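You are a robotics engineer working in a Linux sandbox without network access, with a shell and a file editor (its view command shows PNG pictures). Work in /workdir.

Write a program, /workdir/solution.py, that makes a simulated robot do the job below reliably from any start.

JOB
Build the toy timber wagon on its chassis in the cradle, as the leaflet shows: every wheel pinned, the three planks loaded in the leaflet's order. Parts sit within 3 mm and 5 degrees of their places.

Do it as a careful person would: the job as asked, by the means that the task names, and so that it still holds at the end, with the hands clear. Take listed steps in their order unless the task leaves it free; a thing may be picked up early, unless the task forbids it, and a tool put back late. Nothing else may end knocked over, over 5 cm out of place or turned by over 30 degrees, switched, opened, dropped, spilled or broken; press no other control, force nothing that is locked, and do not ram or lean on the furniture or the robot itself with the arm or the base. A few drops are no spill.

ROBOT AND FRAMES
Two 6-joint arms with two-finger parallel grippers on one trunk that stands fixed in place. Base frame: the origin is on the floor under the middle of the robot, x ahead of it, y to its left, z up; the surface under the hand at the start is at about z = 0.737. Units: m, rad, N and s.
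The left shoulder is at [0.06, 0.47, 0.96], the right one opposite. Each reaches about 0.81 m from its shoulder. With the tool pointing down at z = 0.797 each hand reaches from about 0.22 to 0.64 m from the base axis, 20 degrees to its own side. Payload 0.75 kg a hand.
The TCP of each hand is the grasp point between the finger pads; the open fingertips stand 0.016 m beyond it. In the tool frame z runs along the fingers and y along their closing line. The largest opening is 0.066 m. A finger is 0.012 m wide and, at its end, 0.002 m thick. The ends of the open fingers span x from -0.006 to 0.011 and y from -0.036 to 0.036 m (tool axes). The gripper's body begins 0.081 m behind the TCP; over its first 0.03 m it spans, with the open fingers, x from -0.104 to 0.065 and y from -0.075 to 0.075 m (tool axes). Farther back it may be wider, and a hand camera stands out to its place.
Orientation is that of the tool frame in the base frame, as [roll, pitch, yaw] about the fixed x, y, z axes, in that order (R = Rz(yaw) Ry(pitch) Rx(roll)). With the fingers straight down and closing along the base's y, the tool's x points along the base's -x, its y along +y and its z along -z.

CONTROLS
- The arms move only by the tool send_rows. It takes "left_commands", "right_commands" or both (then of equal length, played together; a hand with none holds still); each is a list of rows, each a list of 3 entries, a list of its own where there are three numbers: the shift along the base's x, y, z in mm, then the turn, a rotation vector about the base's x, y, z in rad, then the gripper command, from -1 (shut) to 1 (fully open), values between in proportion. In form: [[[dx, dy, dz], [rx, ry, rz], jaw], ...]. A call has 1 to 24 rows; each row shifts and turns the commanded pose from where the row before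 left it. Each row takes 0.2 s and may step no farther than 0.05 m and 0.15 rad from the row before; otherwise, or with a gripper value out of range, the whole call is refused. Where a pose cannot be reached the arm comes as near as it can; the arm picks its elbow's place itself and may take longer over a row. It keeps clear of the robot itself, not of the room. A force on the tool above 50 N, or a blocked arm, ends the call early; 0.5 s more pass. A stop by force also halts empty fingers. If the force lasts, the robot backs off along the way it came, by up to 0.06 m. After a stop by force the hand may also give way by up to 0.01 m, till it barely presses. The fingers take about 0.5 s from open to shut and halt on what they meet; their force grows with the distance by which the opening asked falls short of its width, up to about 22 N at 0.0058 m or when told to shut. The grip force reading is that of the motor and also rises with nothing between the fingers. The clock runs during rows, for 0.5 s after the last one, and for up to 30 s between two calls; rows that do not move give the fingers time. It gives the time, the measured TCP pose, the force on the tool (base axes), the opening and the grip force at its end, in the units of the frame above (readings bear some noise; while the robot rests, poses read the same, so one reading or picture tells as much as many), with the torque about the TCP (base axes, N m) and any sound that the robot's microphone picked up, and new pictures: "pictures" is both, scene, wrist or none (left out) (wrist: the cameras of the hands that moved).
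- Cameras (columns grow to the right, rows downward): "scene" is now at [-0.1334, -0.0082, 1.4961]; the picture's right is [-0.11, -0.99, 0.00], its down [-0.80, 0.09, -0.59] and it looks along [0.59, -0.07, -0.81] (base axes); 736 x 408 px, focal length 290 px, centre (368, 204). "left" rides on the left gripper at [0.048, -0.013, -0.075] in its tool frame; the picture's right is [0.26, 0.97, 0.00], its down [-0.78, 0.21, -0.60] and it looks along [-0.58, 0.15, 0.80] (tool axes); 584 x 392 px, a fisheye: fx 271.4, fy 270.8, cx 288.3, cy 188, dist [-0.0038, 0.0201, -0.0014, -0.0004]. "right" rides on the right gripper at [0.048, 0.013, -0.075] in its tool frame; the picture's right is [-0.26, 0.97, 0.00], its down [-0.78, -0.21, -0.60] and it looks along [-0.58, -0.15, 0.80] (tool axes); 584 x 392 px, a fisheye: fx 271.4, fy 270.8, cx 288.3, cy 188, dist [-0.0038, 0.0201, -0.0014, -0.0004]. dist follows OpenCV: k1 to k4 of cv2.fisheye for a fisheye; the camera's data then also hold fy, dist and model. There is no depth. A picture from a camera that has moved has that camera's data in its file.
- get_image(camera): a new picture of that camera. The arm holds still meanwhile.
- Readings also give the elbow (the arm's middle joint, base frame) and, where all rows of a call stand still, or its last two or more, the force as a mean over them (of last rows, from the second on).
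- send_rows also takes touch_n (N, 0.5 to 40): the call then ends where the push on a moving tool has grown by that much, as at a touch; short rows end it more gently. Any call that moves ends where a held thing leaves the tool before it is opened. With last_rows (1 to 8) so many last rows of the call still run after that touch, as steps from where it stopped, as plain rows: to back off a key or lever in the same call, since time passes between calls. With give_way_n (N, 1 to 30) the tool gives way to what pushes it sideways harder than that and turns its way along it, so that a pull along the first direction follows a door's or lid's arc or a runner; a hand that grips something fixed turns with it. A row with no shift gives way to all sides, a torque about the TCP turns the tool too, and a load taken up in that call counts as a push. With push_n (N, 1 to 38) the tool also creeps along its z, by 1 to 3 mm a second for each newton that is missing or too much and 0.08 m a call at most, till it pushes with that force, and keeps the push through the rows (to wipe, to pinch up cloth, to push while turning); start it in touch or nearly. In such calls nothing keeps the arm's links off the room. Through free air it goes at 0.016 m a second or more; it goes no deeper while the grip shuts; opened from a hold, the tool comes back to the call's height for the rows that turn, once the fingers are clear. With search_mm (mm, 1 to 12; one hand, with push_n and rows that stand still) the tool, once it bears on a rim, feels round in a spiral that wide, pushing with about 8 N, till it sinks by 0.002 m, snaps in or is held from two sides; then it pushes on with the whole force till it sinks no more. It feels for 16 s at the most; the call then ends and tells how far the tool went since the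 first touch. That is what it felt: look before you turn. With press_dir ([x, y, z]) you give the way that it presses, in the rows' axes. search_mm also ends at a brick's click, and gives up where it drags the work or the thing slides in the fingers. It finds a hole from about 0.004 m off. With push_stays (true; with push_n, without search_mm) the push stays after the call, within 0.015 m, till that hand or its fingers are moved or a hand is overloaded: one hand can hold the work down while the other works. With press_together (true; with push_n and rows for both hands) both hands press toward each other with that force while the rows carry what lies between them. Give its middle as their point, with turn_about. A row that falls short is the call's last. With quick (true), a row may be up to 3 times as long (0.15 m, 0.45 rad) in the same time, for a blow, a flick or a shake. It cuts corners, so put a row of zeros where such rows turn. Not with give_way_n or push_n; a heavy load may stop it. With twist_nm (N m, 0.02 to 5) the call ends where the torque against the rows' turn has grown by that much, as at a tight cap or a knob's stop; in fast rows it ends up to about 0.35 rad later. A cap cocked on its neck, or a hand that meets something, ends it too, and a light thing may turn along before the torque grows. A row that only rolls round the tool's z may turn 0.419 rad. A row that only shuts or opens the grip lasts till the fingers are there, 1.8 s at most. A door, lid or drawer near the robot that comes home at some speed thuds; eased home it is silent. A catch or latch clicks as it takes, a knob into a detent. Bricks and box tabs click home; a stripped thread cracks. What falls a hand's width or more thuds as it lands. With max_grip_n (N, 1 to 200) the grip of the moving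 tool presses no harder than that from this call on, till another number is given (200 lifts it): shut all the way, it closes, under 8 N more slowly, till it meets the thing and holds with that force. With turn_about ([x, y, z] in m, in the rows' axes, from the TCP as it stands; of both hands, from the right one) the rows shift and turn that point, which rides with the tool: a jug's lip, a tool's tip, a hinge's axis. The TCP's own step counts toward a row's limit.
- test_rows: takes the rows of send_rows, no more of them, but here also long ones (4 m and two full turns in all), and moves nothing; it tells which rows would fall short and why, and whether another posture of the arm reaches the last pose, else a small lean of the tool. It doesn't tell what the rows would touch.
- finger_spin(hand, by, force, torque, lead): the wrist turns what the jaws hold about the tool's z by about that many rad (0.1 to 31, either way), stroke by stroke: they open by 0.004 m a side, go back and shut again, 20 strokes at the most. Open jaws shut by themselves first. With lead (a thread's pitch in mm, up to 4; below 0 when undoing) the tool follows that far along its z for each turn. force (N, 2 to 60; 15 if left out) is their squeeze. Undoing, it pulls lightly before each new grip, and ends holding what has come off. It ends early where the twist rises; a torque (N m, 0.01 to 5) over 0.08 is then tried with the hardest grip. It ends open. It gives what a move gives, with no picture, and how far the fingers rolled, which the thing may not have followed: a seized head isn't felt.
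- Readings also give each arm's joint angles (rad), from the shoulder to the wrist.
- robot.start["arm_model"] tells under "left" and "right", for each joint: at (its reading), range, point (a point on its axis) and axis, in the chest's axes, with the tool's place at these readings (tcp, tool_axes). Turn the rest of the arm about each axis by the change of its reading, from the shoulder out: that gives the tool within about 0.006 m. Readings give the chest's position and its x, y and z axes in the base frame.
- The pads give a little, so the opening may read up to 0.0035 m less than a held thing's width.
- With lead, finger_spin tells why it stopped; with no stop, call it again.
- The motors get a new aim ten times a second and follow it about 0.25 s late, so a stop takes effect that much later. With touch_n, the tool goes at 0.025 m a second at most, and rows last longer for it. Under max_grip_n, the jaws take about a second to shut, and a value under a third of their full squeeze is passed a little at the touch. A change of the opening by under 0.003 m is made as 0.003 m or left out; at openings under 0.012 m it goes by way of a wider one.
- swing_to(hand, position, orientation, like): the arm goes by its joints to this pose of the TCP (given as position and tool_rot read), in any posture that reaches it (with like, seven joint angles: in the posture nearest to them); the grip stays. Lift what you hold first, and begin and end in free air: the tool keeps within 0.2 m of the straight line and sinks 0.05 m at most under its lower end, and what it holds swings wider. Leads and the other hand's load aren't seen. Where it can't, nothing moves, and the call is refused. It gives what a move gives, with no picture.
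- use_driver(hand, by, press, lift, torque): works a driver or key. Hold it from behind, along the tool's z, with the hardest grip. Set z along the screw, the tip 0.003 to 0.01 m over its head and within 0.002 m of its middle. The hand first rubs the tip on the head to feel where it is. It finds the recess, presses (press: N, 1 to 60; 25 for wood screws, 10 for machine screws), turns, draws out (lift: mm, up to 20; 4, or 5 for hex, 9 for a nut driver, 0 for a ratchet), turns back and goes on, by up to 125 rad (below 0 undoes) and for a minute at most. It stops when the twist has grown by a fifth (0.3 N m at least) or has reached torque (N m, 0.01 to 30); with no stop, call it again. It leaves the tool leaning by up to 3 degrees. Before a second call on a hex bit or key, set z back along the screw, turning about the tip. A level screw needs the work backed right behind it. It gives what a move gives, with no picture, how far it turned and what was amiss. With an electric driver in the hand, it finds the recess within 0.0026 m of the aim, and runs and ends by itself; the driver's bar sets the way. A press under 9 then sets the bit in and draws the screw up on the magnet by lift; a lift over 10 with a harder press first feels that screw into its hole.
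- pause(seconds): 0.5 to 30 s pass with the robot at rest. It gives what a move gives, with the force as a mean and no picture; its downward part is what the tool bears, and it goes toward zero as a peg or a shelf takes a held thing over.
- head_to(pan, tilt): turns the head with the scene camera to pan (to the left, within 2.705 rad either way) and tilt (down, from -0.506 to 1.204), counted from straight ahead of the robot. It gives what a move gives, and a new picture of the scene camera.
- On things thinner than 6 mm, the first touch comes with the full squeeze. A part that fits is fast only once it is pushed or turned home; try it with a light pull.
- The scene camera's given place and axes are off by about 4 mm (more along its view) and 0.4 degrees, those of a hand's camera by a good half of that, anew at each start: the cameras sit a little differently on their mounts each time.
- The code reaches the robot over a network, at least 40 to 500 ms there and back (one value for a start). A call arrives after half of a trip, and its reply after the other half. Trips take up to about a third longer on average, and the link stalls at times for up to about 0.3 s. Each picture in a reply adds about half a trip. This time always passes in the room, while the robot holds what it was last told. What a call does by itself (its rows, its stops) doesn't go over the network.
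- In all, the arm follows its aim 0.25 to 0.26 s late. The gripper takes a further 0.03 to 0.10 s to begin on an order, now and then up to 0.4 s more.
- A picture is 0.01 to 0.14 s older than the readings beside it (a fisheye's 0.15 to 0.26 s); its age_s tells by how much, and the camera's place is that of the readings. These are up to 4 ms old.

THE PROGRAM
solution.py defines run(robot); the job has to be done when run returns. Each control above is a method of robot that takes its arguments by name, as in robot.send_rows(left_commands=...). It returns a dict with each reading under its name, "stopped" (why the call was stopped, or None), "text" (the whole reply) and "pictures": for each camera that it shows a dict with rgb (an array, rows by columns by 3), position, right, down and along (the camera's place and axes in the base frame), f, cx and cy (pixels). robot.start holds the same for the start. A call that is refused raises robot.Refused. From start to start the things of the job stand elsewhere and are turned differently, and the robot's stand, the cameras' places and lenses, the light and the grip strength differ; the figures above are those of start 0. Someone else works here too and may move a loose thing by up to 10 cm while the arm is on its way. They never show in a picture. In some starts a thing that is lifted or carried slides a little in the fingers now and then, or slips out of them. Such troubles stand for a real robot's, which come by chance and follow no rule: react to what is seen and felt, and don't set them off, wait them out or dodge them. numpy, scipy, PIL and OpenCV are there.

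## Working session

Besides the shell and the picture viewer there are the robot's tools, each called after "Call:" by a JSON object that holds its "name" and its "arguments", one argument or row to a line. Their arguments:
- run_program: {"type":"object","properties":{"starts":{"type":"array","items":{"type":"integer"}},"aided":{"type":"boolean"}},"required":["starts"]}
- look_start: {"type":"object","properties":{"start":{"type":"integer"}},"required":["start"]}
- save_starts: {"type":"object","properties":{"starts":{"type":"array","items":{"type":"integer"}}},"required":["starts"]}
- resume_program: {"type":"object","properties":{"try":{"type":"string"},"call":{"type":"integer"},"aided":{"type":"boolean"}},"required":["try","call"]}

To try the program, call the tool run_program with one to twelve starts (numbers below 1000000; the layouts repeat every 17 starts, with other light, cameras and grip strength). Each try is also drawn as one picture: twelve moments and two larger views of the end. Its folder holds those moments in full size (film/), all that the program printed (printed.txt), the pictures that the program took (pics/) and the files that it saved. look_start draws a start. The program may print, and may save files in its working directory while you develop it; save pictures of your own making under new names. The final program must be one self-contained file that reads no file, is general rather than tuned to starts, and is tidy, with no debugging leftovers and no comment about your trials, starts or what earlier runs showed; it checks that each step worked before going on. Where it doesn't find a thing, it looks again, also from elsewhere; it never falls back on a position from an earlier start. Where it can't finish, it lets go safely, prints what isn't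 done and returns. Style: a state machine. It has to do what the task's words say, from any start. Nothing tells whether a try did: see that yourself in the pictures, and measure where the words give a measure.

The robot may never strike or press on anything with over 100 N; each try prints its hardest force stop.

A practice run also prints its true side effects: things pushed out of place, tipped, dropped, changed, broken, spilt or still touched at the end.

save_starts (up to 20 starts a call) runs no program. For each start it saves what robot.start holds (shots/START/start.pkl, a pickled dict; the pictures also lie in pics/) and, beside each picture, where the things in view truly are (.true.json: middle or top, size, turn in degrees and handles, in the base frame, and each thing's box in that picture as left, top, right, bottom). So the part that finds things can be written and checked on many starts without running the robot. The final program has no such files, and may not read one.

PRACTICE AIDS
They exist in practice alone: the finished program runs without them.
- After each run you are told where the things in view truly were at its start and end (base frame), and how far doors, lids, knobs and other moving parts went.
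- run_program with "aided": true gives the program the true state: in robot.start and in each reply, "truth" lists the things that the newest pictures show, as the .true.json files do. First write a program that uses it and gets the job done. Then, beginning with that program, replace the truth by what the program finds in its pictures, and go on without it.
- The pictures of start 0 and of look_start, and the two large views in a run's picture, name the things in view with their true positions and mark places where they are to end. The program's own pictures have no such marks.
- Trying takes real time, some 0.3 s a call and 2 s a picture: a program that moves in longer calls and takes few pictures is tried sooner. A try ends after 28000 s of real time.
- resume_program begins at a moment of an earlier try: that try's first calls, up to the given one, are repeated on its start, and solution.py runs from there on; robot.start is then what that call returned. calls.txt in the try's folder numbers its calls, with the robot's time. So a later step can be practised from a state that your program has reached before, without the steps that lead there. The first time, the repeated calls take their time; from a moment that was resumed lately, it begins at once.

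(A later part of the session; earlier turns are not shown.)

View /workdir/v/a.png

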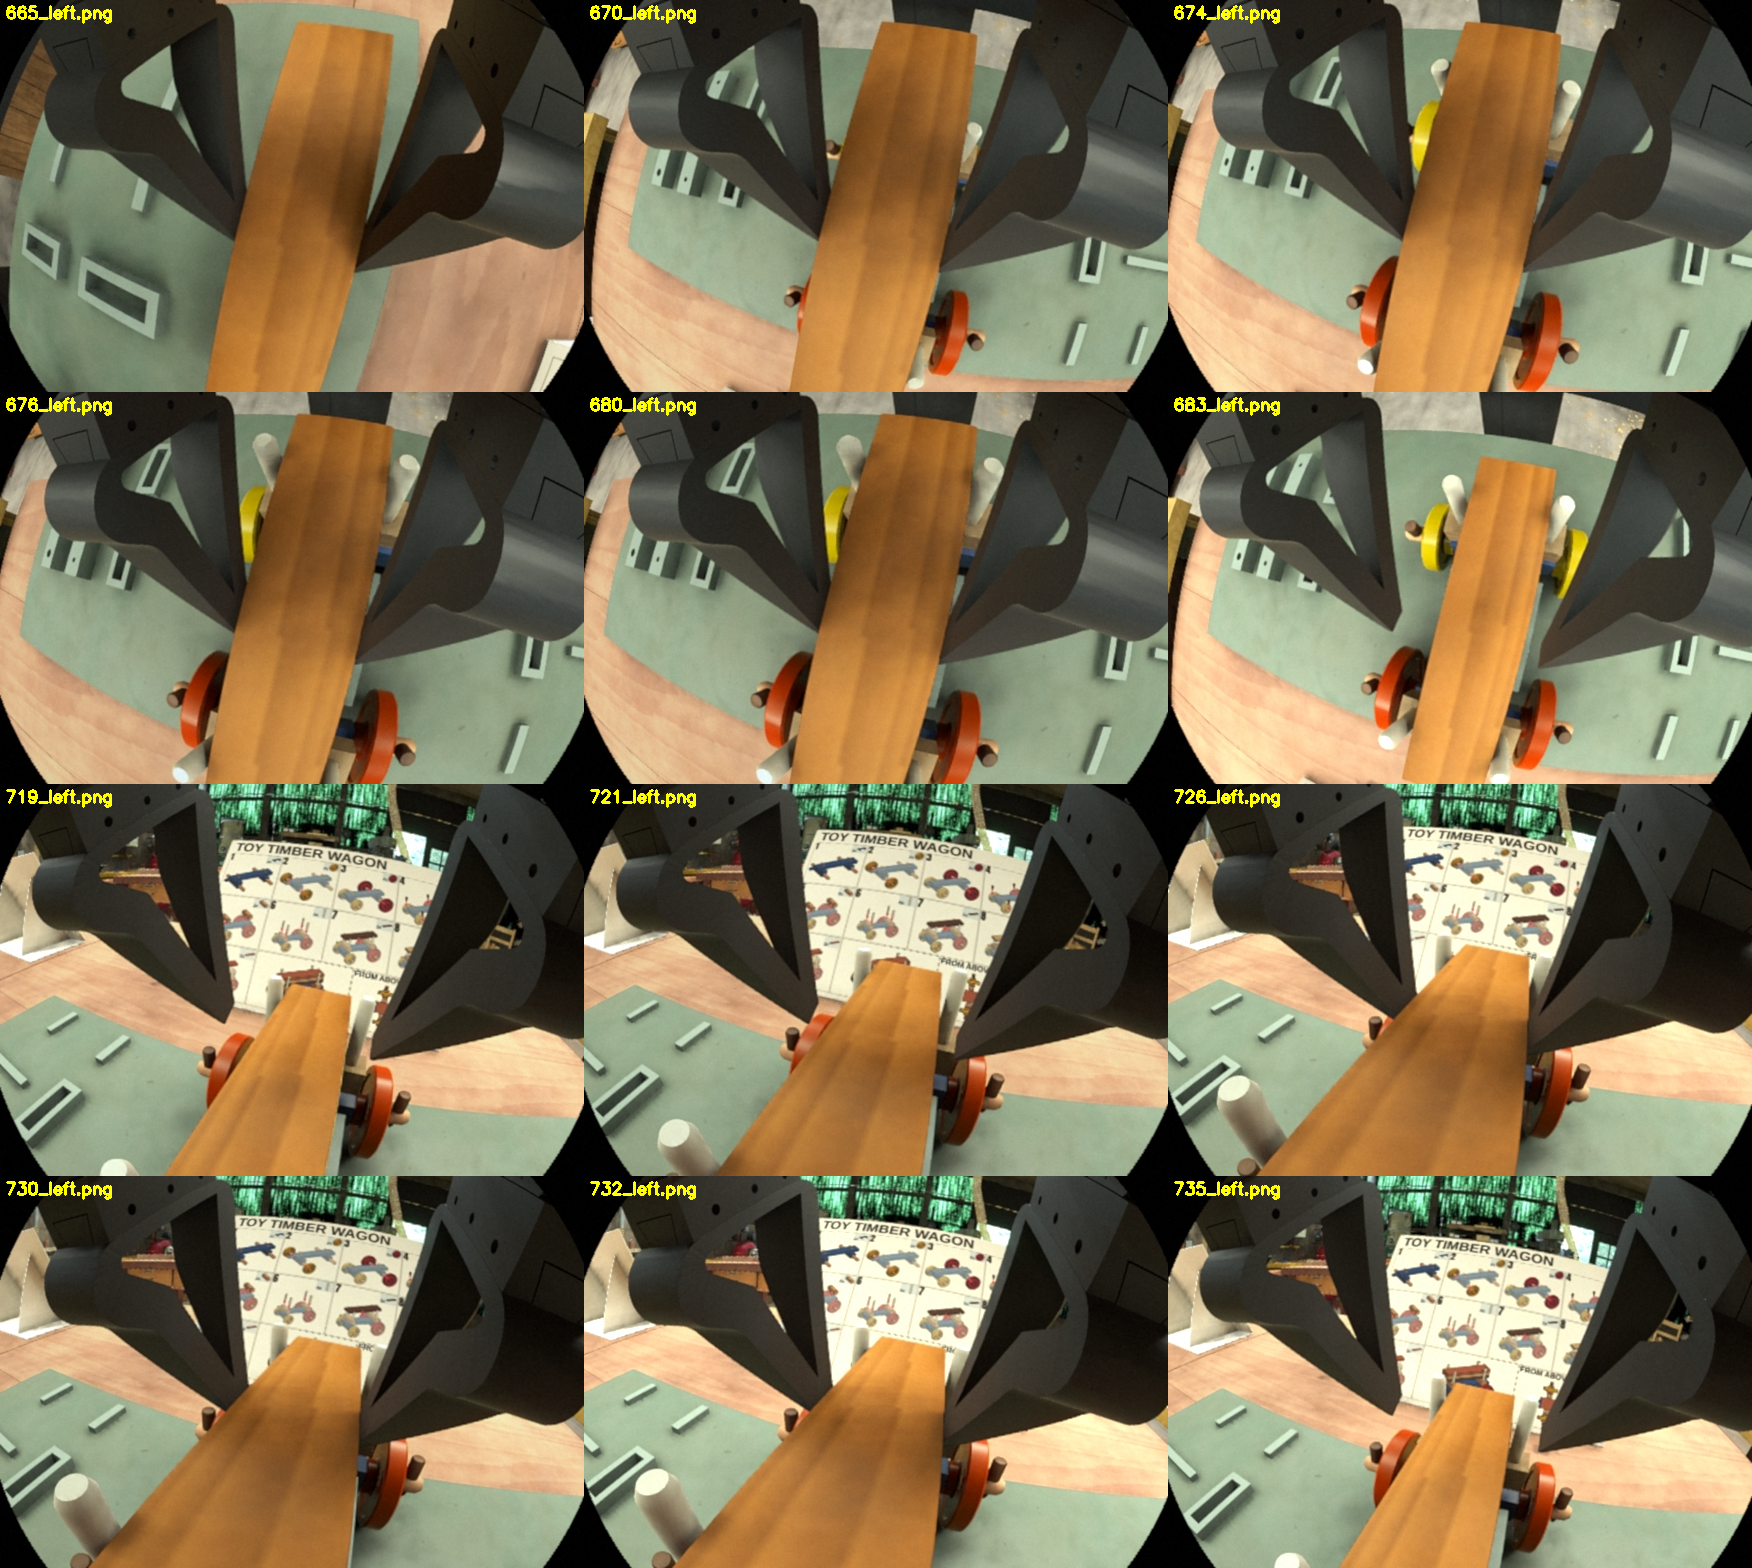

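```bash
cd /workdir && cat src/50_arm.py; grep -n "plank" src/25_kit.py; sed -n '/^class Grip/,/^def kit/p' src/25_kit.py
```

```text
# ---------------------------------------------------------------- moving an arm

@functools.cache
def hand_skin(side, gap):
    """Points all over the left (1) or right (-1) hand, in the tool frame."""
    return np.vstack([solid.skin((15, 25, 4)) for solid in finger_solids(gap)]
                     + [solid.skin((15, 15, 15)) for solid in palm_solids(gap) + housing_solids(-side)])


class Arm:
    """One arm: where its hand is in the work frame, what it holds, and how it is moved.

    The joints are soft: to move, each has to be led by its sag and by its friction.
    """
    GIVE = 1e-3 / np.array([80, 240, 220, 70, 115, 25])
    WEIGHTS = (3.7, 5.2, 3.1)
    FRICTION, LOAD_FRICTION = np.array([4.9, 2.8, 5.4, 1.9, 1.2, 2.9]) * 1e-3, np.array([0, 0.52, 0.16, 0, 0.2, 0])

    def __init__(self, robot, side, site):
        self.robot, self.side, self.site, self.sign = robot, side, site, 1 if side == "left" else -1
        self.chain = Chain(robot.start["arm_model"][side], robot.start["chest position"])
        self.offsets, self.fix, self.trim = np.zeros(6), np.zeros(6), np.zeros(3)
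        self.jaw = WIDEST
        self.held = self.in_hand = self.watched_at = self.other = None
        self.parked = np.array([0.15 * self.sign, -0.25, 1.85, 0, 1.45, 0])
        self.note(robot.start)
        self.command, self.anchored = self.chain.forward(self.q), False
        self.mount = inv(self.command) @ View(robot.start["pictures"][side]).told

    def note(self, reply):
        self.reply, self.q = reply, self.chain.read(reply, self.side)
        self.gap = reply[self.side + "_finger_gap"] * 1000
        force = reply.get(self.side + "_mean force") or reply[self.side + "_ft_force"]
        self.force = np.array(force) @ self.site.frame[:3, :3]

    @property
    def tool(self):
        return self.tool_at(self.q)

    @property
    def load(self):
        """The pose of the part in the hand."""
        return self.tool @ self.in_hand

    def tool_at(self, q):
        T = inv(self.site.frame) @ self.chain.forward(q + self.offsets)
        T[..., :3, 3], T[..., :3, :3] = T[..., :3, 3] + self.fix[:3], rot(self.fix[3:]) @ T[..., :3, :3]
        return T

    def seen_at(self, tool):
        """Takes note of where the tool was seen to be. More than the arm can be off means that the board has slid."""
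        def error():
            self.fix = np.zeros(6)
            return np.r_[(tool - self.tool)[:3, 3], rotvec(tool[:3, :3] @ self.tool[:3, :3].T)]

        limit = np.array([2, 2, np.inf, np.inf, np.inf, 0.7 * DEG])
        slide = error() - np.clip(error(), -limit, limit)
        self.site.frame = self.site.frame @ inv(pose(slide[:3]) @ about(self.tool[:3, 3], rot(slide[3:])))
        self.fix = error()

    def joints_for(self, tool):
        """The joint readings at which the tool has these poses, and the reach left to spare."""
        T = tool.copy()
        T[..., :3, 3], T[..., :3, :3] = T[..., :3, 3] - self.fix[:3], rot(-self.fix[3:]) @ T[..., :3, :3]
        q, spare = self.chain.inverse(self.site.frame @ T)
        q = q - self.offsets
        return q, np.minimum(spare, self.chain.spare(q))

    def strain(self, tool):
        """How awkward these tool poses are for the arm; endless where it cannot work in them."""
        q, spare = self.joints_for(tool)
        wrist = self.chain.links(q)[2] - self.chain.shoulder
        room = np.minimum(q - self.chain.low, self.chain.high - q)
        return (2 * ramp(spare, 75, 10) + ramp(q[..., 4], 0.65, 0.28) + ramp(q[..., 4], 1.5, 1.95)
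                + ramp(room[..., [3, 5]].min(-1), 0.7, 0.25) + ramp(room[..., 1], 0.15, 0.03)
                + ramp(norm(wrist[..., :2]), 230, 150) + 0.02 * (q[..., 3] ** 2 + q[..., 5] ** 2))

    def burden(self, q):
        """The sag of each joint under the arm's weight, and the lead that overcomes its friction."""
        sag = self.GIVE * sum(weight * self.chain.jacobian(q, link)[2] for link, weight in enumerate(self.WEIGHTS))
        return sag, self.FRICTION + self.LOAD_FRICTION * abs(sag)

    def aim(self, q):
        """The commanded pose that holds the joints at some angles."""
        return self.chain.forward(q + self.burden(q)[0])

    def rows(self, path, pushes):
        """Rows that lead the joints along a path, pressing with a force (N, in the work frame) at each point."""
        sag, friction = self.burden(self.q)
        slack = np.clip((self.chain.inverse(pose(-self.trim) @ self.command)[0] - self.q - sag) / friction, -1, 1)
        commands = []
        for last, q, push in zip([self.q, *path], path, pushes):
            (sag, friction), slack = self.burden(q), np.clip(slack + (q - last) / 0.0015, -1, 1)
            torque = self.chain.jacobian(q)[:3].T @ self.site.frame[:3, :3] @ push
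            commands.append(q + sag + slack * friction + self.GIVE * torque)
        rows = []
        for goal in pose(self.trim) @ self.chain.forward(np.array(commands)):
            twist = rotvec(goal[:3, :3] @ self.command[:3, :3].T)
            count = int(max(norm((goal - self.command)[:3, 3]) / 49, norm(twist) / 0.147)) + 1
            for left in range(count, 0, -1):
                shift, step = np.round((goal - self.command)[:3, 3] / left, 1), np.round(twist / count, 4)
                self.command = pose(self.command[:3, 3] + shift, rot(step) @ self.command[:3, :3])
                rows.append([shift.tolist(), step.tolist(), self.jaw / WIDEST * 2 - 1])
        return rows

    def still(self, count):
        return [[[0, 0, 0], [0, 0, 0], self.jaw / WIDEST * 2 - 1]] * count

    def follow(self, path, free=True, push=ORIGIN):
        """Moves along a joint path and then presses. What a free move misses by is partly made up for in the next."""
        shares = np.linspace(0, 1, int(norm(push) / 3 + 1.9))[1:]
        pushes = np.outer(np.r_[np.zeros(len(path)), shares], push)
        play({self: self.rows([*path] + [path[-1]] * len(shares), pushes) + self.still(1)})
        miss = (self.chain.forward(path[-1]) - self.chain.forward(self.q))[:3, 3]
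        self.anchored &= not free or norm(miss) < 12
        if free and self.anchored and norm(miss) < 8:
            self.trim = np.clip(0.9 * self.trim + 0.35 * miss, -5, 5)

    def straight(self, goals, pace):
        """A joint path that takes the tool straight from goal to goal, by some mm a row."""
        poses, here = [], self.tool
        for goal in goals:
            n = int(max(norm(goal[:3, 3] - here[:3, 3]), 150 * norm(rotvec(inv(here) @ goal))) / pace) + 1
            poses += [blend(here, goal, (i + 1) / n) for i in range(n)]
            here = goal
        path, spare = self.joints_for(np.array(poses))
        if spare.min() < 1 or abs(np.diff(np.vstack([self.q, path]), axis=0)).max() > 0.6:
            raise Setback(f"the {self.side} arm cannot go straight there")
        return path

    def move(self, *goals, pace=8, free=True, push=ORIGIN):
        self.follow(self.straight(goals, pace), free, push)

    def reach(self, goal, tolerance, free=True):
        """Moves to a pose, and again while it misses by more than the tolerance along the tool's axes."""
        for _ in range(3):
            self.move(goal, pace=5, free=free)
            if (abs((inv(self.tool) @ goal)[:3, 3]) < tolerance).all():
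                break

    def raised(self, q, lift):
        """Joints that put the TCP higher. A stretched arm lets the hand lean, so that it never runs out of reach."""
        steps = int(lift / 10) + 1
        for _ in range(steps):
            J = self.chain.jacobian(q) * np.repeat([1, 15 * np.clip(q[2] - 1, 0, 2)], 3)[:, None]
            q = q + np.linalg.solve(J.T @ J + 100 * np.eye(6), J[2] * lift / steps)
        return q

    def flyover(self, way):
        """The least lift that takes the hand and its load over everything along a joint path, or else the best."""
        points = hand_skin(self.sign, round(max(self.gap, self.jaw)))
        if self.held:
            points = np.vstack([points, apply(self.in_hand, self.held.kind.hull)])
        relief, room = Relief(self.site.scene(), 4, (16,)), {}
        for lift in range(0, 240, 15):
            path = np.array([self.raised(q, lift) for q in way])
            room[lift] = relief.above(apply(self.tool_at(path), points)).min()
            if room[lift] > 10:
                break
        return max(room, key=room.get)

    def travel(self, goal, alone=True):
        """Goes to a tool pose by the joints, over everything that is in the way. The other arm makes room first."""
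        if alone:
            self.other.rest()
        self.fix = np.zeros(6)
        target = self.joints_for(goal)[0]
        steps = norm((target - self.q) * (17, 15, 11, 8, 9, 8)) * (1.3 if self.held else 1)
        way = self.q + np.outer(ease(int(steps) + 3), target - self.q)
        lift = self.flyover(way)
        heights, over = np.linspace(0, lift, lift // 25 + 2)[:-1], [self.raised(q, lift) for q in way]
        self.follow([self.raised(self.q, height) for height in heights[1:]] + over)
        if not self.anchored:
            self.command = self.aim(self.q)
            self.swing(self.aim(over[-1]))
        if lift:
            self.follow([self.raised(target, height) for height in heights[::-1]])

    def grip(self, opening, **options):
        self.jaw = float(np.clip(opening, 0, WIDEST))
        play({self: self.still(4)}, **options)

    def rest(self):
        """Takes the arm out of the way."""
        if abs(self.q - self.parked).max() > 0.15:
            self.travel(self.tool_at(self.parked), alone=False)

    def swing(self, goal):
        """Goes to a pose in the base frame. This makes the commanded pose known, which the rows only add to."""
        like = np.insert(self.chain.inverse(goal)[0] * self.chain.signs, 2, 0)
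        with contextlib.suppress(self.robot.Refused):
            self.note(self.robot.swing_to(hand=self.side, position=(goal[:3, 3] / 1000).tolist(), like=like.tolist(),
                                          orientation=Rotation.from_matrix(goal[:3, :3]).as_euler("xyz").tolist()))
            self.command, self.anchored = goal, True

    def picture(self):
        view = View(self.robot.get_image(camera=self.side)["pictures"][self.side])
        view.pose = self.tool @ self.mount
        view.riders = [Body("hand", finger_solids(self.gap, grow=0.3) + palm_solids(self.gap), inv(self.mount))]
        if self.held:
            view.riders.append(self.held.moved(inv(self.mount) @ self.in_hand))
        return view


def ease(count):
    return (1 - np.cos(np.linspace(0, np.pi, count))) / 2


def play(rows, **options):
    """Sends rows to one arm or to both."""
    count = max(map(len, rows.values()))
    rows = {arm: own + arm.still(count - len(own)) for arm, own in rows.items()}
    for part in np.array_split(np.arange(count), -(-count // 24)):
        commands = {arm.side + "_commands": [own[i] for i in part] for arm, own in rows.items()}
        reply = next(iter(rows)).robot.send_rows(**commands, **options)
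        for arm in rows:
            arm.note(reply)
            if reply["stopped"]:
                arm.command = arm.aim(arm.q)
                arm.anchored = arm.other.anchored = False
        if reply["stopped"]:
            raise (Setback if "left the tool" in reply["stopped"] else Blocked)(reply["stopped"])
129:def plank_kind(paint, s):
132:    return Kind(paint + " plank", box(paint, (-95, 95), (-22, 22), (-6, 6), s), np.array([95, 22, 6]) * s,
185:    planks = [plank_kind(paint, s) for paint in ("dark", "pale", "reddish")]
195:              for i, kind in enumerate(planks)]
198:    for kind in planks:
201:    parts = [Part(kind, kind.berths[i]) for i, kind in enumerate(planks)]
class Grip:
    """A way to hold a part. The cost says how ill it suits fitting the part; an endless one is for carrying."""

    def __init__(self, tip, approach, closing, width, cost=np.inf, risk=0):
        R = np.array([np.cross(closing, approach), closing, approach]).T
        self.pose, self.width, self.cost, self.risk = pose(np.array(tip, float) - R @ FINGERTIP, R), width, cost, risk
        self.closed = self

    def askew(self, pivot, degrees, width):
        """The hand comes turned about the part's x direction, and the part turns to its pads as they close."""
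        grip = copy.copy(self)
        grip.pose, grip.width = about(pivot, rot(X * degrees * DEG)) @ self.pose, width
        grip.risk += 1 + abs(degrees) / 25
        return grip

    def varied(self):
        """Nearly the same grip, which may fit where this one just does not."""
        grip, shift = copy.copy(self), pose(RNG.uniform(-1.5, 1.5, 3) * (1, 1, 0.5) - Z)
        grip.pose = self.pose @ shift @ about(FINGERTIP, rot(RNG.uniform(-8, 8, 3) * (0.4, 1, 1) * DEG))
        grip.risk += 1
        return grip


def slanted(degrees):
    return np.array([np.sin(degrees * DEG), 0, -np.cos(degrees * DEG)])


def rod_grip(height, radius, degrees, way, cost=np.inf, risk=0):
    """Fingers across a rod at an angle to it, their far corner level with its far side."""
    c = np.cos(degrees * DEG)
    tip = (max(max(radius, 3.8) - 0.3 - 5 * abs(c), 0), 0, height - 6 * c)
    return Grip(tip, slanted(degrees), way * Y, 2 * radius, cost, risk)


def pinches(height, radius, risk):
    """Grips for getting a rod out of a tight place."""
    grips = [rod_grip(height, radius, a, way, risk=risk) for a in (75, 90, 105) for way in (1, -1)]
    return grips + [grip.askew(height * Z, a, grip.width + abs(a) / 3.3)
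                    for grip in grips for a in (25, -25, 45, -45, 65, -65)]


def all_round(step):
    return [turn(Z, a) for a in range(0, 360, step)]


def either_end(turns):
    return turns + [turn(X, 180) @ T for T in turns]


def resting(height, axis=X, degrees=0):
    return pose((0, 0, height)) @ turn(axis, degrees)


class Kind:
    """A sort of part: its shape, the turns that leave it the same, its grips and the ways it can lie.

    It may be put down in the first few of those ways, or into one of its berths in the jig.
    """

    def __init__(self, name, solids, half, turns, grips, rests, few=1):
        self.stands, self.berths = rests[:few], []
        self.name, self.solids, self.half, self.grips, self.rests = name, solids, np.array(half), grips, rests
        self.turns, self.paint, self.round = np.array(turns), solids[0].paint, len(turns) > 4
        self.hull = np.vstack([points for solid in solids for points, _ in solid.outline(1e3 * X, 8)])

    def aligned(self, place, like):
        """Of the poses that look the same as one, the nearest to another."""
        places = place @ self.turns
        return places[(places[:, :3, :3] * like[:3, :3]).sum((1, 2)).argmax()]

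    def apart(self, place, other):
        return norm(apply(self.aligned(place, other), self.hull) - apply(other, self.hull)).max()


def wheel_kind(name, paint, r, s):
    profile = [(-14, 12), (-7, 12), (-7, r - 1.5), (-5.5, r), (5.5, r), (7, r - 1.5), (7, 12), (14, 12)]
    grips = [Grip((0.62 * r * s, 0, 0), -X, Z, 14 * s, 0)]
    grips += [Grip((0, 0, 8 * s + 5 * np.sin(a * DEG)), slanted(a), way * Y, 24 * s, 2.5)
              for a in (20, 40, 55) for way in (1, -1)]
    return Kind(name, lathe(paint, ORIGIN, Z, profile, s), np.array([r, r, 14]) * s, either_end(all_round(8)),
                grips, [resting(14 * s), resting(r * s, X, 90), resting(17 * s, X, 19)])


def pin_kind(s):
    profile = [(-28.2, 1.1), (-25.5, 2.45), (-8.3, 2.45), (-8.3, 5.45), (7.3, 5.45), (8.3, 4.45)]
    grips = [rod_grip(1.5, 5.45 * s, a, -1, ((a - 55) / 25) ** 2) for a in (15, 30, 45, 50, 55, 60)]
    grips += [rod_grip(1.5, 5.45 * s, a, 1, 0.3 + (a / 60) ** 2) for a in (0, 15, 30, 45, 55, 62, 70)]
    grips += [rod_grip(0, 5.45 * s, a, way) for a in (120, 135, 150, 180) for way in (1, -1)]
    lengthwise = [Grip((4.5 * s, y, -10 * s), X, way * Z, 36.5 * s, risk=1 + abs(y) / 3)
                  for y in (0, 3, -3) for way in (1, -1)]
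    grips += lengthwise + [grip.askew(-10 * s * Z, a, 37.5 * s) for grip in lengthwise for a in (16, -16)]
    grips += pinches(0, 5.45 * s, 0) + pinches(-15 * s, 2.45 * s, 1) + pinches(-21 * s, 2.45 * s, 1)
    return Kind("linchpin", lathe("pin", ORIGIN, Z, profile, s), np.array([5.45, 5.45, 28.2]) * s, all_round(10),
                grips, [resting(5.45 * s, Y, 90), resting(8.3 * s, Y, 180), resting(28.2 * s)])


def stake_kind(s):
    profile = [(-32, 3.5), (-30.5, 5), (30.5, 5), (32, 3.5)]
    grips = [rod_grip((20 - a / 5) * s, 5 * s, a, 1, ((a - 20) / 60) ** 2) for a in (0, 15, 30, 45, 55, 65, 75)]
    grips += [rod_grip(8 * s, 5 * s, a, -1, 0.2) for a in (45, 55, 65, 75)]
    grips += pinches(0, 5 * s, 0) + pinches(20 * s, 5 * s, 0.5)
    return Kind("stake", lathe("stake", ORIGIN, Z, profile, s), np.array([5, 5, 32]) * s,
                either_end(all_round(12)), grips, [resting(5 * s, Y, 90), resting(32 * s)])


def bolster_kind(s):
    solids = box("wood", (-40, 40), (-11, 11), (-10, 10), s)
    for side in (1, -1):
        solids += hole((side * STAKE_HOLE, 0, 10), Z, 5.1, s) + hole((side * 12, 0, -10), -Z, 4.2, s)
    grips = [Grip((x + a / 10, 0, a / 20 - 5), slanted(a), way * Y, 22 * s, (a / 80) ** 2 + (x / 40) ** 2)
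             for a in (0, 15, 30, 40, 50, 60, 68) for x in (0, -12, -24) for way in (1, -1)]
    for roll, width in ((0, 22), (90, 20), (180, 22), (270, 20)):
        R = turn(X, roll)[:3, :3]
        grips += [Grip(R @ (-16, 0, -3), R @ slanted(a), R @ Y * way, width * s)
                  for a in (15, 30, 45, 60) for way in (1, -1)]
        grips += [Grip(R @ (7 - 40 * s, 0, -2), R @ slanted(a), R @ Y * way, width * s, risk=1)
                  for a in (-25, 0, 20, 40) for way in (1, -1)]
        grips += [Grip(R @ (0, 0, -2), -R @ Z, R @ Y * way, width * s).askew(ORIGIN, a, 27.5 * s)
                  for a in (20, -20) for way in (1, -1)]
    rests = [resting(10 * s), resting(40 * s, Y, 90), resting(11 * s, X, 90), resting(10 * s, X, 180)]
    return Kind("bolster", solids, np.array([40, 11, 10]) * s, all_round(180), grips, rests, 2)


def plank_kind(paint, s):
    grips = [Grip((x + a / 10, 0, a / 14 - 4.5), slanted(a), way * Y, 44 * s, (a / 70) ** 2 + (x / 40) ** 2)
             for a in (0, 15, 30, 40, 50, 60) for x in (0, -15, -30) for way in (1, -1)]
    return Kind(paint + " plank", box(paint, (-95, 95), (-22, 22), (-6, 6), s), np.array([95, 22, 6]) * s,
                either_end(all_round(180)), grips, [resting(6 * s)])


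class Part(Body):
    """One part of the kit. Its pose is None while it is lost or in a hand."""

    def __init__(self, kind, place=None):
        super().__init__(kind.name, kind.solids, place)
        self.kind, self.seat = kind, None
        self.last_seen, self.searches, self.fumbles, self.tried_grips = ORIGIN, 0, 0, []

    @property
    def hull(self):
        return apply(self.pose, self.kind.hull)

    def on_bench(self):
        return self.hull[:, 2].min() < -4

    def sit(self, seat):
        self.seat, seat.part = seat, self
        seat.fillings += 1

    def unseat(self):
        if self.seat:
            self.seat.part = self.seat = None

    def lose(self, place):
        self.unseat()
        self.pose, self.last_seen, self.searches = None, place[:3, 3], 0


class Seat:
    """Where a part belongs on the chassis, how far it slides to there, and how much of that is a chamfer."""

    def __init__(self, name, kind, place, depth, chamfer):
        self.name, self.kind, self.place, self.depth, self.chamfer = name, kind, place, depth, chamfer
        self.part, self.fillings = None, 0

    def covers(self, other):
        """Whether the part in this seat bars the way into another one."""
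        beyond = apply(inv(other.place) @ self.place, self.kind.hull)
        beyond = beyond[beyond[:, 2] > other.kind.half[2] + 1]
        return (abs(beyond[:, :2]) < other.kind.half[:2] + 0.5).all(1).any()


def kit(s):
```

```bash
cd /workdir && cat t63.py; echo ------; cat t60.py; echo -----; cat dev.py | head -60; cat src/30_vision.py
```

```text
from t61 import *
# start: large wheels a,b,z ; end: wheels(4), bolsters(2), planks(3), heading
D={210:((469,239),(509,-154),789,[(447,94),(458,-14),(578,106),(588,-2),(583,53),(453,40),(518,46),(518,46),(518,47)]),
211:((516,292),(551,-105),795,[(489,143),(498,32),(621,152),(630,43),(625,98),(493,88),(558,93),(558,92),(558,94)]),
212:((586,128),(519,-247),788,[(529,-4),(511,-107),(654,-26),(636,-129),(645,-78),(520,-56),(583,-68),(582,-69),(582,-67)]),
213:((456,261),(557,-121),787,[(455,112),(482,7),(582,145),(609,40),(596,92),(469,60),(533,77),(533,76),(533,75)]),
214:((531,132),(552,-264),781,[(492,-7),(499,-116),(624,2),(631,-107),(627,-53),(496,-61),(561,-56),(561,-57),(562,-56)]),
215:((499,160),(540,-235),788,[(478,10),(491,-100),(610,25),(622,-83),(615,-29),(485,-43),(550,-35),(550,-36),(550,-36)]),
216:((512,242),(496,-145),785,[(467,103),(461,-4),(595,96),(590,-11),(592,43),(464,49),(529,46),(527,46),(528,46)]),
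217:((498,298),(535,-107),795,[(472,146),(482,33),(606,157),(616,46),(611,102),(477,91),(542,96),(544,96),(544,95)]),
218:((492,156),(469,-244),782,[(446,11),(440,-101),(579,1),(572,-109),(575,-54),(443,-46),(510,-50),(510,-50),(511,-49)]),
219:((619,152),(609,-252),791,[(577,5),(575,-106),(711,3),(709,-108),(710,-52),(576,-50),(641,-52),(641,-51),(642,-51)]),
220:((394,303),(488,-79),783,[(392,156),(418,49),(520,185),(545,80),(532,132),(405,102),(468,116),(469,117),(468,115)]),
221:((582,103),(539,-279),784,[(529,-28),(518,-133),(656,-41),(645,-146),(651,-94),(524,-80),(585,-86),(586,-86),(585,-86)]),
222:((580,193),(505,-195),797,[(514,60),(493,-48),(643,34),(622,-72),(632,-18),(503,6),(567,-5),(567,-5),(567,-5)]),
223:((387,353),(487,-25),783,[(389,208),(416,103),(515,239),(541,135),(528,187),(403,155),(465,170),(465,171),(465,171)]),
224:((551,189),(559,-220),796,[(515,41),(517,-73),(651,42),(652,-70),(651,-14),(516,-16),(581,-15),(582,-17),(584,-15)]),
225:((502,104),(406,-290),781,[(430,-28),(405,-138),(561,-59),(536,-168),(548,-114),(417,-83),(485,-99),(484,-99),(483,-98)]),
226:((526,262),(525,-134),794,[(491,10),(491,119),(622,118),(622,10),(622,65),(491,65),(558,65),(557,64),(557,64)]),
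680009:((456,262),(557,-121),787,[(458,114),(485,8),(586,146),(612,40),(599,93),(472,61),(537,78),(536,78),(536,78)]),
680010:((531,132),(552,-264),781,[(502,-13),(507,-123),(634,-8),(639,-116),(636,-62),(504,-68),(569,-64),(570,-65),(571,-66)]),
680013:((498,298),(535,-107),795,[(469,142),(479,29),(604,154),(614,43),(609,99),(474,86),(542,93),(542,93),(542,93)])}
def true(s):
    v=np.array(D[s][3],float); u=unit(v[[2,3,4]].mean(0)-v[[0,1,5]].mean(0)); d=v[6:]-v[:6].mean(0); return d@u,d@(-u[1],u[0])
def last(s,side):
    d=glob.glob(f'data/logs/03[89]_start{s}')[0]
    return sorted(glob.glob(f'{d}/pics/*_{side}.png'))[-4][:-4]
if __name__=='__main__':
  R=[]
  for s in list(D)[int(sys.argv[1])::2]:
    site=built(*D[s][:3]); out=[]
    for side in ('right','left'):
        for seat in site.seats[-3:]: seat.part.pose=site.home(seat)
        v=clean_view(site,last(s,side)); p0=v.pose; row=[]
        for skip in (0,3):
            for seat in site.seats[-3:]: seat.part.pose=site.home(seat)
            v.pose=p0; track_wagon(site,[v]); w=site.wagon(); w=w[:len(w)-skip]
            fit=Fit([v],w,site.scene(*w),v.pose@pose(90*Z),(2,1.5,1.5,.3,.3,.3),3).search(200).refine((3,2)); v.pose=inv(fit.motion)@v.pose
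            r=[]
            for seat in site.seats[-3:]:
                m=check_seat(site,[v],seat,seat.part); r.append((inv(site.home(seat))@seat.part.pose)[0,3] if m<99 else np.nan)
            row.append(r)
        out.append(row)
    out=np.array(out); print(s,'true',true(s)[0].round(1),'R',out[0,0].round(1),out[0,1].round(1),'L',out[1,0].round(1),out[1,1].round(1),flush=True)
------
import re,glob,numpy as np
np.set_printoptions(precision=1,suppress=True,linewidth=200)
def vec(s): return np.array([float(x) for x in re.findall(r'-?\d+\.\d*',s)])
R={k:[] for k in ('dark','pale','reddish')}
for d in sorted(glob.glob('data/logs/03[35]_*')):
    L=open(d+'/dev.txt').read().split('\n'); last=None; rec={}; insp=False
    for l in L:
        if '== inspect' in l: insp=True
        if '      off' in l: last=vec(l[l.index('['):l.index(']')])
        m=re.search(r'seat (\w+) plank',l)
        if m:
            v=vec(l[l.index('['):l.index(']')]); r=rec.setdefault(m[1],{})
            if last is not None and prev: r['off']=last; r['rel']=v
            if insp: r['insp']=v
        if '== ' in l: prev='== check' in l
        m=re.search(r'TRUE (\w+) plank',l)
        if m: rec.setdefault(m[1],{})['true']=vec(l[l.index('['):l.index(']')])
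    for k,r in rec.items():
        if len(r)==4:
            R[k].append([r[n][:3] for n in ('off','rel','insp','true')])
            if k=='reddish': print(d[-12:],*R[k][-1])
for k,v in R.items():
    v=np.array(v); print(k,len(v))
    for i,n in enumerate(('off','rel','insp','true')): print('  ',n,v[:,i].mean(0),v[:,i].std(0),' true-',(v[:,3]-v[:,i]).mean(0),(v[:,3]-v[:,i]).std(0))
-----
import glob, pickle, json, time, sys
def load(g,upto='99'):
    for f in sorted(glob.glob(__import__('os').environ.get('SRC','/workdir/src')+'/*.py')):
        if f.split('/')[-1][:2]<=upto: exec(compile(open(f).read(),f,'exec'),g)
load(globals())
from mont import mont
np.set_printoptions(precision=2,suppress=True,linewidth=200)
def overlay(view,bodies,others=(),k=2,spacing=3,crop=None,flip=True):
    im=cv2.resize(view.rgb[...,::-1].astype(np.uint8),None,fx=k,fy=k,interpolation=cv2.INTER_CUBIC)
    if bodies:
      e=Edges(view,bodies,others,spacing)
      if len(e.points):
        uv=view.pixels(e.points); off,w=e.match(uv,2.5)
        for p,o,ww in zip(uv,off,w):
            c=(0,255,0) if ww>0.1 and abs(o)<1.2 else (255,0,255)
            cv2.circle(im,tuple(int(round(x*16)) for x in (p+0.5)*k-0.5),14,c,-1,cv2.LINE_AA,4)
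    if crop is not None:
        (u,v),r=crop; u=int(np.clip(u,r,view.rgb.shape[1]-r)); v=int(np.clip(v,r,view.rgb.shape[0]-r))
        im=im[int((v-r)*k):int((v+r)*k),int((u-r)*k):int((u+r)*k)]
    return im[::-1,::-1] if view.dist is not None and flip else im


# ---------------------------------------------------------------- fitting models to pictures

class View:
    """A picture, its lens and the pose of its camera in the work frame."""

    def __init__(self, picture):
        self.rgb = np.array(picture["rgb"], np.uint8)
        self.focal = np.array([picture["f"], picture.get("fy", picture["f"])])
        self.middle = np.array([picture["cx"], picture["cy"]]) - 0.5
        self.dist = picture["dist"] if picture.get("model") == "fisheye" else None
        axes = np.array([picture["right"], picture["down"], picture["along"]]).T
        self.told = pose(np.array(picture["position"]) * 1000, Rotation.from_matrix(axes).as_matrix())
        self.pose = self.told
        self.riders = []
        self.tint, self.blurs = tint_of(np.float32(self.rgb)), {}

    @property
    def hand(self):
        """The bodies that ride with the camera, in the work frame."""
        return [body.moved(self.pose @ body.pose) for body in self.riders]

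    def soft(self, sigma):
        if sigma not in self.blurs:
            self.blurs = {sigma: cv2.GaussianBlur(self.tint, (0, 0), sigma)}
        return self.blurs[sigma]

    def bend(self, t):
        k, s = self.dist, t * t
        return 1 + s * (k[0] + s * (k[1] + s * (k[2] + s * k[3])))

    def pixels(self, points):
        P = (points - self.pose[:3, 3]) @ self.pose[:3, :3]
        if self.dist is None:
            return self.middle + self.focal * P[..., :2] / np.maximum(P[..., 2:], 1e-3)
        r = norm(P[..., :2]) + 1e-9
        t = np.minimum(np.arctan2(r, P[..., 2]), 1.7)
        return self.middle + self.focal * P[..., :2] * (t * self.bend(t) / r)[..., None]

    def rays(self, pixels):
        xy = (pixels - self.middle) / self.focal
        r = norm(xy)[..., None] + 1e-9
        t = np.arctan(r) if self.dist is None else r / self.bend(r / self.bend(r / self.bend(r)))
        return np.concatenate([xy / r * np.sin(t), np.cos(t)], -1) @ self.pose[:3, :3].T

    def on_level(self, pixels, z):
        rays = self.rays(pixels)
        return self.pose[:3, 3] + rays * ((z - self.pose[2, 3]) / np.minimum(rays[..., 2], -1e-3))[..., None]

    def shows(self, pixels, margin=4):
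        size = np.array(self.rgb.shape[1::-1])
        inside = ((pixels > margin) & (pixels < size - 1 - margin)).all(-1)
        return inside if self.dist is None else inside & (norm(pixels - self.middle) < LENS_CIRCLE - margin)


def sample(image, pixels):
    grid = np.asarray(pixels, np.float32)
    if not grid.size:
        return np.zeros(grid.shape[:-1] + image.shape[2:], np.float32)
    if grid.ndim == 2:
        return sample(image, grid[None])[0]
    return np.float32(cv2.remap(image, grid, None, cv2.INTER_LINEAR, borderMode=cv2.BORDER_REPLICATE))


def cast(eye, rays, bodies):
    """What each ray meets first: its distance, paint, surface normal and the number of the body."""
    depth, normal = np.full(len(rays), np.inf), np.zeros((len(rays), 3))
    paint, owner = np.full(len(rays), PAINT["room"]), np.full(len(rays), -1)
    for number, body in enumerate(bodies):
        start, local = apply(inv(body.pose), eye), rays @ body.pose[:3, :3]
        for solid in body.solids:
            to = solid.centre - start
            graze = to @ to - solid.radius ** 2
            near = np.flatnonzero(local @ to > (np.sqrt(graze) if graze > 0 else -np.inf))
            if len(near):
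                t, n = solid.hit(start, local[near])
                first = t < depth[near]
                i = near[first]
                depth[i], normal[i] = t[first], n[first] @ body.pose[:3, :3].T
                paint[i], owner[i] = PAINT[solid.paint], number
    return depth, paint, normal, owner


class Edges:
    """Points on the edges of some bodies that a view should show, with the step in colour at each.

    How bright an upright face is depends on the light, so the step is foreseen for two lightings.
    """

    def __init__(self, view, bodies, others, spacing=4.0):
        eye, self.view = view.pose[:3, 3], view
        points, tangents = [], []
        for body in bodies:
            start = apply(inv(body.pose), eye)
            for solid in body.solids:
                step = spacing * max(norm(solid.centre - start), solid.radius) / view.focal[0]
                P, D = map(np.concatenate, zip(*solid.outline(start, step)))
                points.append(apply(body.pose, P))
                tangents.append(D @ body.pose[:3, :3].T)
        P, D = np.vstack(points), np.vstack(tangents)
        keep = view.shows(view.pixels(P))
        P, D = P[keep], D[keep]
        uv, far = view.pixels(P), norm(P - eye)
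        across = unit(view.pixels(P + 0.05 * D) - uv)[:, ::-1] * (1, -1)
        rays = view.rays((uv + np.array([-0.6, 0.6, -2.5, 2.5])[:, None, None] * across).reshape(-1, 2))
        found = cast(eye, np.vstack([rays, unit(P - eye)]), list(bodies) + list(others) + view.hand)
        depth, paint, normal, owner = (a.reshape(5, len(P), *a.shape[1:]) for a in found)
        crease = paint[0] == paint[1]
        step = TINTS[paint[1]] - TINTS[paint[0]]
        step[:, 0] += 0.5 * (np.maximum(normal[1, :, 2], 0) - np.maximum(normal[0, :, 2], 0))
        mine = (owner[:2] >= 0) & (owner[:2] < len(bodies))
        keep = mine.any(0) & (depth[4] > far - 1.5) & (paint[:4] != PAINT["robot"]).all(0)
        keep &= ~crease | ((abs(step[:, 0]) > 0.2) & ((normal[0] * normal[1]).sum(1) < 0.5))
        keep &= (paint[:2] != PAINT["room"]).all(0) & ((paint[0] == paint[2]) | (paint[1] == paint[3]))
        trust = np.clip(norm(step * TINT_WEIGHT) / 0.35, 0.3, 1) * np.where(crease, 0.7, 1)
        self.points, self.across, self.trust = P[keep], across[keep], trust[keep]
        self.zoom, self.outward = view.focal[0] / far[keep], (1.0 * mine[0] - mine[1])[keep]
        doubt = np.where(crease, 0.25, 0.5) * (1 - np.clip(normal[:2, :, 2].min(0), 0, 1))
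        steps = (step + np.multiply.outer((-doubt, doubt), X))[:, keep] * TINT_WEIGHT
        self.probes = np.float32(unit(steps) * TINT_WEIGHT / np.clip(norm(steps), 0.2, 0.7)[..., None])

    def slopes(self, frame):
        """How the points move in the picture under a small twist of the frame that carries them, and under a swell."""
        uv = self.view.pixels(self.points)
        axes, arm = frame[:3, :3].T, self.points - frame[:3, 3]
        moves = [(a, 1e-2) for a in axes] + [(np.cross(a, arm), 1e-4) for a in axes]
        swell = self.across * (self.zoom * self.outward)[:, None]
        return uv, np.stack([(self.view.pixels(self.points + m * e) - uv) / e for m, e in moves] + [swell], -1)

    def agreement(self, uv, width, pick=slice(None)):
        """How well the expected steps show at these sets of pixels, from 0 to 1."""
        image, reach = self.view.soft(max(0.5 * width, 0.7)), width * self.across[pick]
        step = sample(image, uv + reach) - sample(image, uv - reach)
        fit = np.maximum(*[np.einsum("...ni,ni->...n", step, probe[pick]) for probe in self.probes])
        return np.clip(fit, -0.3, 0.8) @ self.trust[pick] / (0.8 * self.trust[pick].sum())

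    def match(self, uv, reach):
        """The distance across each edge to the step in the picture that fits it, and a weight for it."""
        t = np.arange(-reach - 2, reach + 2.01, 0.5)
        line = uv[:, None] + t[:, None] * self.across[:, None]
        beside = self.across[:, None, ::-1] * (1, -1)
        rgb, tint = (sum(sample(im, line + k * beside) for k in (-1, 0, 1)) / 3
                     for im in (self.view.rgb, self.view.tint))
        slope = norm(rgb[:, 4:] + rgb[:, 3:-1] - rgb[:, 1:-3] - rgb[:, :-4])
        fit = np.einsum("nti,kni->knt", tint[:, 6:] - tint[:, :-6], self.probes).max(0)
        before, here, after, t = slope[:, :-2], slope[:, 1:-1], slope[:, 2:], t[3:-3]
        sharp = 0.25 * np.clip((here - 20) / 40, 0, 1) * (fit > -0.03)
        merit = np.clip(fit + sharp, 0, 0.9) * (here >= before) * (here > after) * (here > 9)
        i, j = np.arange(len(uv)), (merit * np.exp(-0.7 * (t / reach) ** 2)).argmax(1)
        bow = np.minimum(before[i, j] - 2 * here[i, j] + after[i, j], -1e-6)
        offset = t[j] + np.clip(0.25 * (before[i, j] - after[i, j]) / bow, -0.25, 0.25)
        return offset, self.trust * np.clip((merit[i, j] - 0.08) / 0.2, 0, 1)


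class Fit:
    """Moves a group of bodies rigidly until their edges lie on those in the views.

    The spread says how far the group may be off (mm and degrees) along and about the axes of the frame, and the
    swell how much thicker or thinner the light may make it look. The result is the motion, and the share of the
    edges that were found.
    """

    def __init__(self, views, bodies, others, frame, spread, spacing=4.0, swell=0.001):
        self.views, self.bodies, self.others, self.frame, self.spacing = views, bodies, others, frame, spacing
        self.spread = np.r_[spread, swell] * (1, 1, 1, DEG, DEG, DEG, 1)
        self.twist, self.stiffness = np.zeros(7), [np.zeros((3, 3)), np.eye(3)]
        self.found = self.count = self.missing = self.score = 0.0

    @property
    def motion(self):
        return self.frame @ from_twist(self.twist[:6]) @ inv(self.frame)

    def support(self, axis):
        """The share that was found of those edges that tell the place along an axis."""
        found, expected = (axis @ matrix @ axis for matrix in self.stiffness)
        return found / expected

    def edges(self, spacing):
        motion = self.motion
        sets = [Edges(v, [b.moved(motion @ b.pose) for b in self.bodies], self.others, spacing) for v in self.views]
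        pivot = pose(apply(self.frame, self.twist[:3]), self.frame[:3, :3])
        return [(e, *e.slopes(pivot)) for e in sets if len(e.points) > 5]

    def advance(self, d):
        self.twist = np.r_[self.twist[:3] + d[:3], rotvec(rot(d[3:6]) @ rot(self.twist[3:6])), self.twist[6] + d[6]]

    def search(self, tries=500):
        """Finds the rough place by drawing twists, ever closer around the best ones."""
        sets, mean, cov = self.edges(1.5 * self.spacing), np.zeros(7), np.diag(self.spread ** 2)
        if not sets:
            return self
        picks = [RNG.permutation(len(uv))[:260] for _, uv, _ in sets]
        for _ in range(10):
            blur = np.sqrt(np.median(np.einsum("nij,jk,nik->n", sets[0][2], cov, sets[0][2])))
            width = min((1.5, 2.5, 4.0, 7.0), key=lambda w: abs(np.log(w / (0.45 * blur + 0.1))))
            d = RNG.multivariate_normal(mean, cov, tries)
            d[0] = mean
            score = np.mean([e.agreement(uv[i] + np.moveaxis(J[i] @ d.T, 2, 0), width, i)
                             for (e, uv, J), i in zip(sets, picks)], 0)
            best = d[np.argsort(0.004 * (((d + self.twist) / self.spread) ** 2).sum(1) - score)[:tries // 25]]
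            mean = best[:len(best) // 2].mean(0)
            cov = 0.85 * (best - mean).T @ (best - mean) / len(best) + 0.15 * cov
            if blur < 2:
                break
        self.advance(mean)
        return self

    def refine(self, reaches=(5, 2.5)):
        """Least squares on the distances between the model's edges and the picture's."""
        for reach in reaches:
            sets, d = self.edges(self.spacing), np.zeros(7)
            if not sets:
                self.found = self.count = self.missing = 0
                return self
            A = np.vstack([np.einsum("ni,nij->nj", e.across, J) for e, _, J in sets])
            for band in (reach, 0.6 * reach):
                offset, weight = map(np.concatenate, zip(*[e.match(uv + J @ d, reach) for e, uv, J in sets]))
                offset += A @ d
                for _ in range(5):
                    w = weight / (1 + ((offset - A @ d) / (0.6 * band)) ** 2) ** 2
                    H = (A.T * w) @ A + np.diag(self.spread ** -2)
                    d = np.linalg.solve(H, (A.T * w) @ offset - self.twist / self.spread ** 2)
            trust, zoom = map(np.concatenate, zip(*[(e.trust, e.zoom) for e, _, _ in sets]))
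            good = (abs(offset - A @ d) < np.maximum(1.2, 0.6 * zoom)) * weight
            self.count, self.missing, self.found = good.sum(), (trust - good).sum(), good.sum() / trust.sum()
            self.stiffness = [(A[:, :3].T * share) @ A[:, :3] + 3 * np.eye(3) for share in (good, trust)]
            self.score = np.mean([e.agreement(uv + J @ d, 1.5) for e, uv, J in sets])
            self.advance(d)
        return self
```

```bash
cd /workdir && cat t61.py; sed -n '/^def locate/,/^def /p' src/60_survey.py; ls data/logs | tail -5; du -sh runs data; df -h /workdir | tail -1; python t60.py | tail -16
```

```text
from t51 import *
def built(a,b,z):
    site=clean_site(a,b,z); site.frame=working_place(site)
    for seat in site.seats:
        p=[p for p in site.parts if p.kind is seat.kind and not p.seat][0]; p.pose=site.home(seat); p.sit(seat)
    return site
def wagon_view(site,f):
    v=clean_view(site,f)
    for _ in range(2):
        track_wagon(site,[v]); w=site.wagon()[:-1]
        fit=Fit([v],w,site.scene(*w),v.pose@pose(100*Z),(2,1.5,1.5,.3,.3,.3),3).search(200).refine((3,2)); v.pose=inv(fit.motion)@v.pose
    return v
if __name__=='__main__':
  ims=[]
  for s,a,b,z,ns in ((201,(492,156),(469,-244),782,('761_right','763_right','767_left')),(208,(502,104),(406,-290),781,('645_right','650_left','655_right'))):
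    site=built(a,b,z); print(s,site.scale)
    for n in ns:
        v=wagon_view(site,f'data/logs/036_start{s}/pics/{n}'); print(n,'%.2f'%v.found,site.chassis.pose[0,3])
        for seat in site.seats[-3:]:
            seat.part.pose=site.home(seat); m=check_seat(site,[v],seat,seat.part); print('   ',seat.name,'%.1f'%m,to_twist(inv(site.home(seat))@seat.part.pose)*(1,1,1,57,57,57))
        ims.append(overlay(v,site.wagon()[-3:],site.scene(*site.wagon()[-3:]),k=2.5,crop=(v.pixels(site.seats[-1].part.pose[:3,3]),125)))
  mont(ims,cols=3,k=1)
def locate(site, view, pivot, spreads, *but):
    """Corrects the pose of a view by the known things in it."""
    for shift, tilt in spreads:
        fit = Fit([view], site.known(*but), site.room() + [b for b in but if b.pose is not None], pivot,
                  [shift] * 3 + [tilt] * 3).search().refine()
        view.pose = inv(fit.motion) @ view.pose
    return fit


def viewpoint(arm, target, distance, tilt=0, lean=0, roll=0):
039_start225
039_start226
039_start680009
039_start680010
039_start680013
6.2G	runs
10G	data
/dev/vda        252G   28G   54G  34% /
035_start189 [-0.5 -0.5  2. ] [ 0.1  0.1 -0.3] [ 0.4  0.1 -0.3] [0.5 0.4 0.3]
dark 19
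   off [-0.   0.   2.9] [0.4 0.4 0.7]  true- [ 0.3  0.4 -3. ] [0.5 0.4 0.9]
   rel [ 0.3  0.2 -0. ] [0.5 0.4 0.4]  true- [-0.   0.3 -0. ] [0.3 0.5 0.5]
   insp [0.3 0.3 0.2] [0.7 0.4 0.6]  true- [ 0.   0.2 -0.3] [0.4 0.4 0.7]
   true [ 0.3  0.4 -0.1] [0.7 0.6 0.3]  true- [0. 0. 0.] [0. 0. 0.]
pale 19
   off [-0.1  0.2  2.7] [0.4 0.3 0.5]  true- [ 0.6  0.2 -2.9] [0.4 0.4 0.7]
   rel [ 0.1  0.1 -0.1] [0.5 0.3 0.3]  true- [ 0.4  0.3 -0.2] [0.5 0.4 0.5]
   insp [0.3 0.  0.1] [0.4 0.3 0.4]  true- [ 0.3  0.3 -0.4] [0.4 0.4 0.5]
   true [ 0.5  0.4 -0.2] [0.6 0.5 0.3]  true- [0. 0. 0.] [0. 0. 0.]
reddish 15
   off [-0.1 -0.   3.1] [0.3 0.4 0.5]  true- [ 0.8  0.3 -3.2] [0.6 0.6 0.8]
   rel [0.2 0.1 0. ] [0.6 0.5 0.6]  true- [ 0.5  0.2 -0.1] [0.5 0.4 0.7]
   insp [ 0.6  0.2 -0.1] [0.5 0.5 0.3]  true- [ 0.1  0.  -0. ] [0.4 0.7 0.5]
   true [ 0.7  0.2 -0.1] [0.5 0.8 0.4]  true- [0. 0. 0.] [0. 0. 0.]
```

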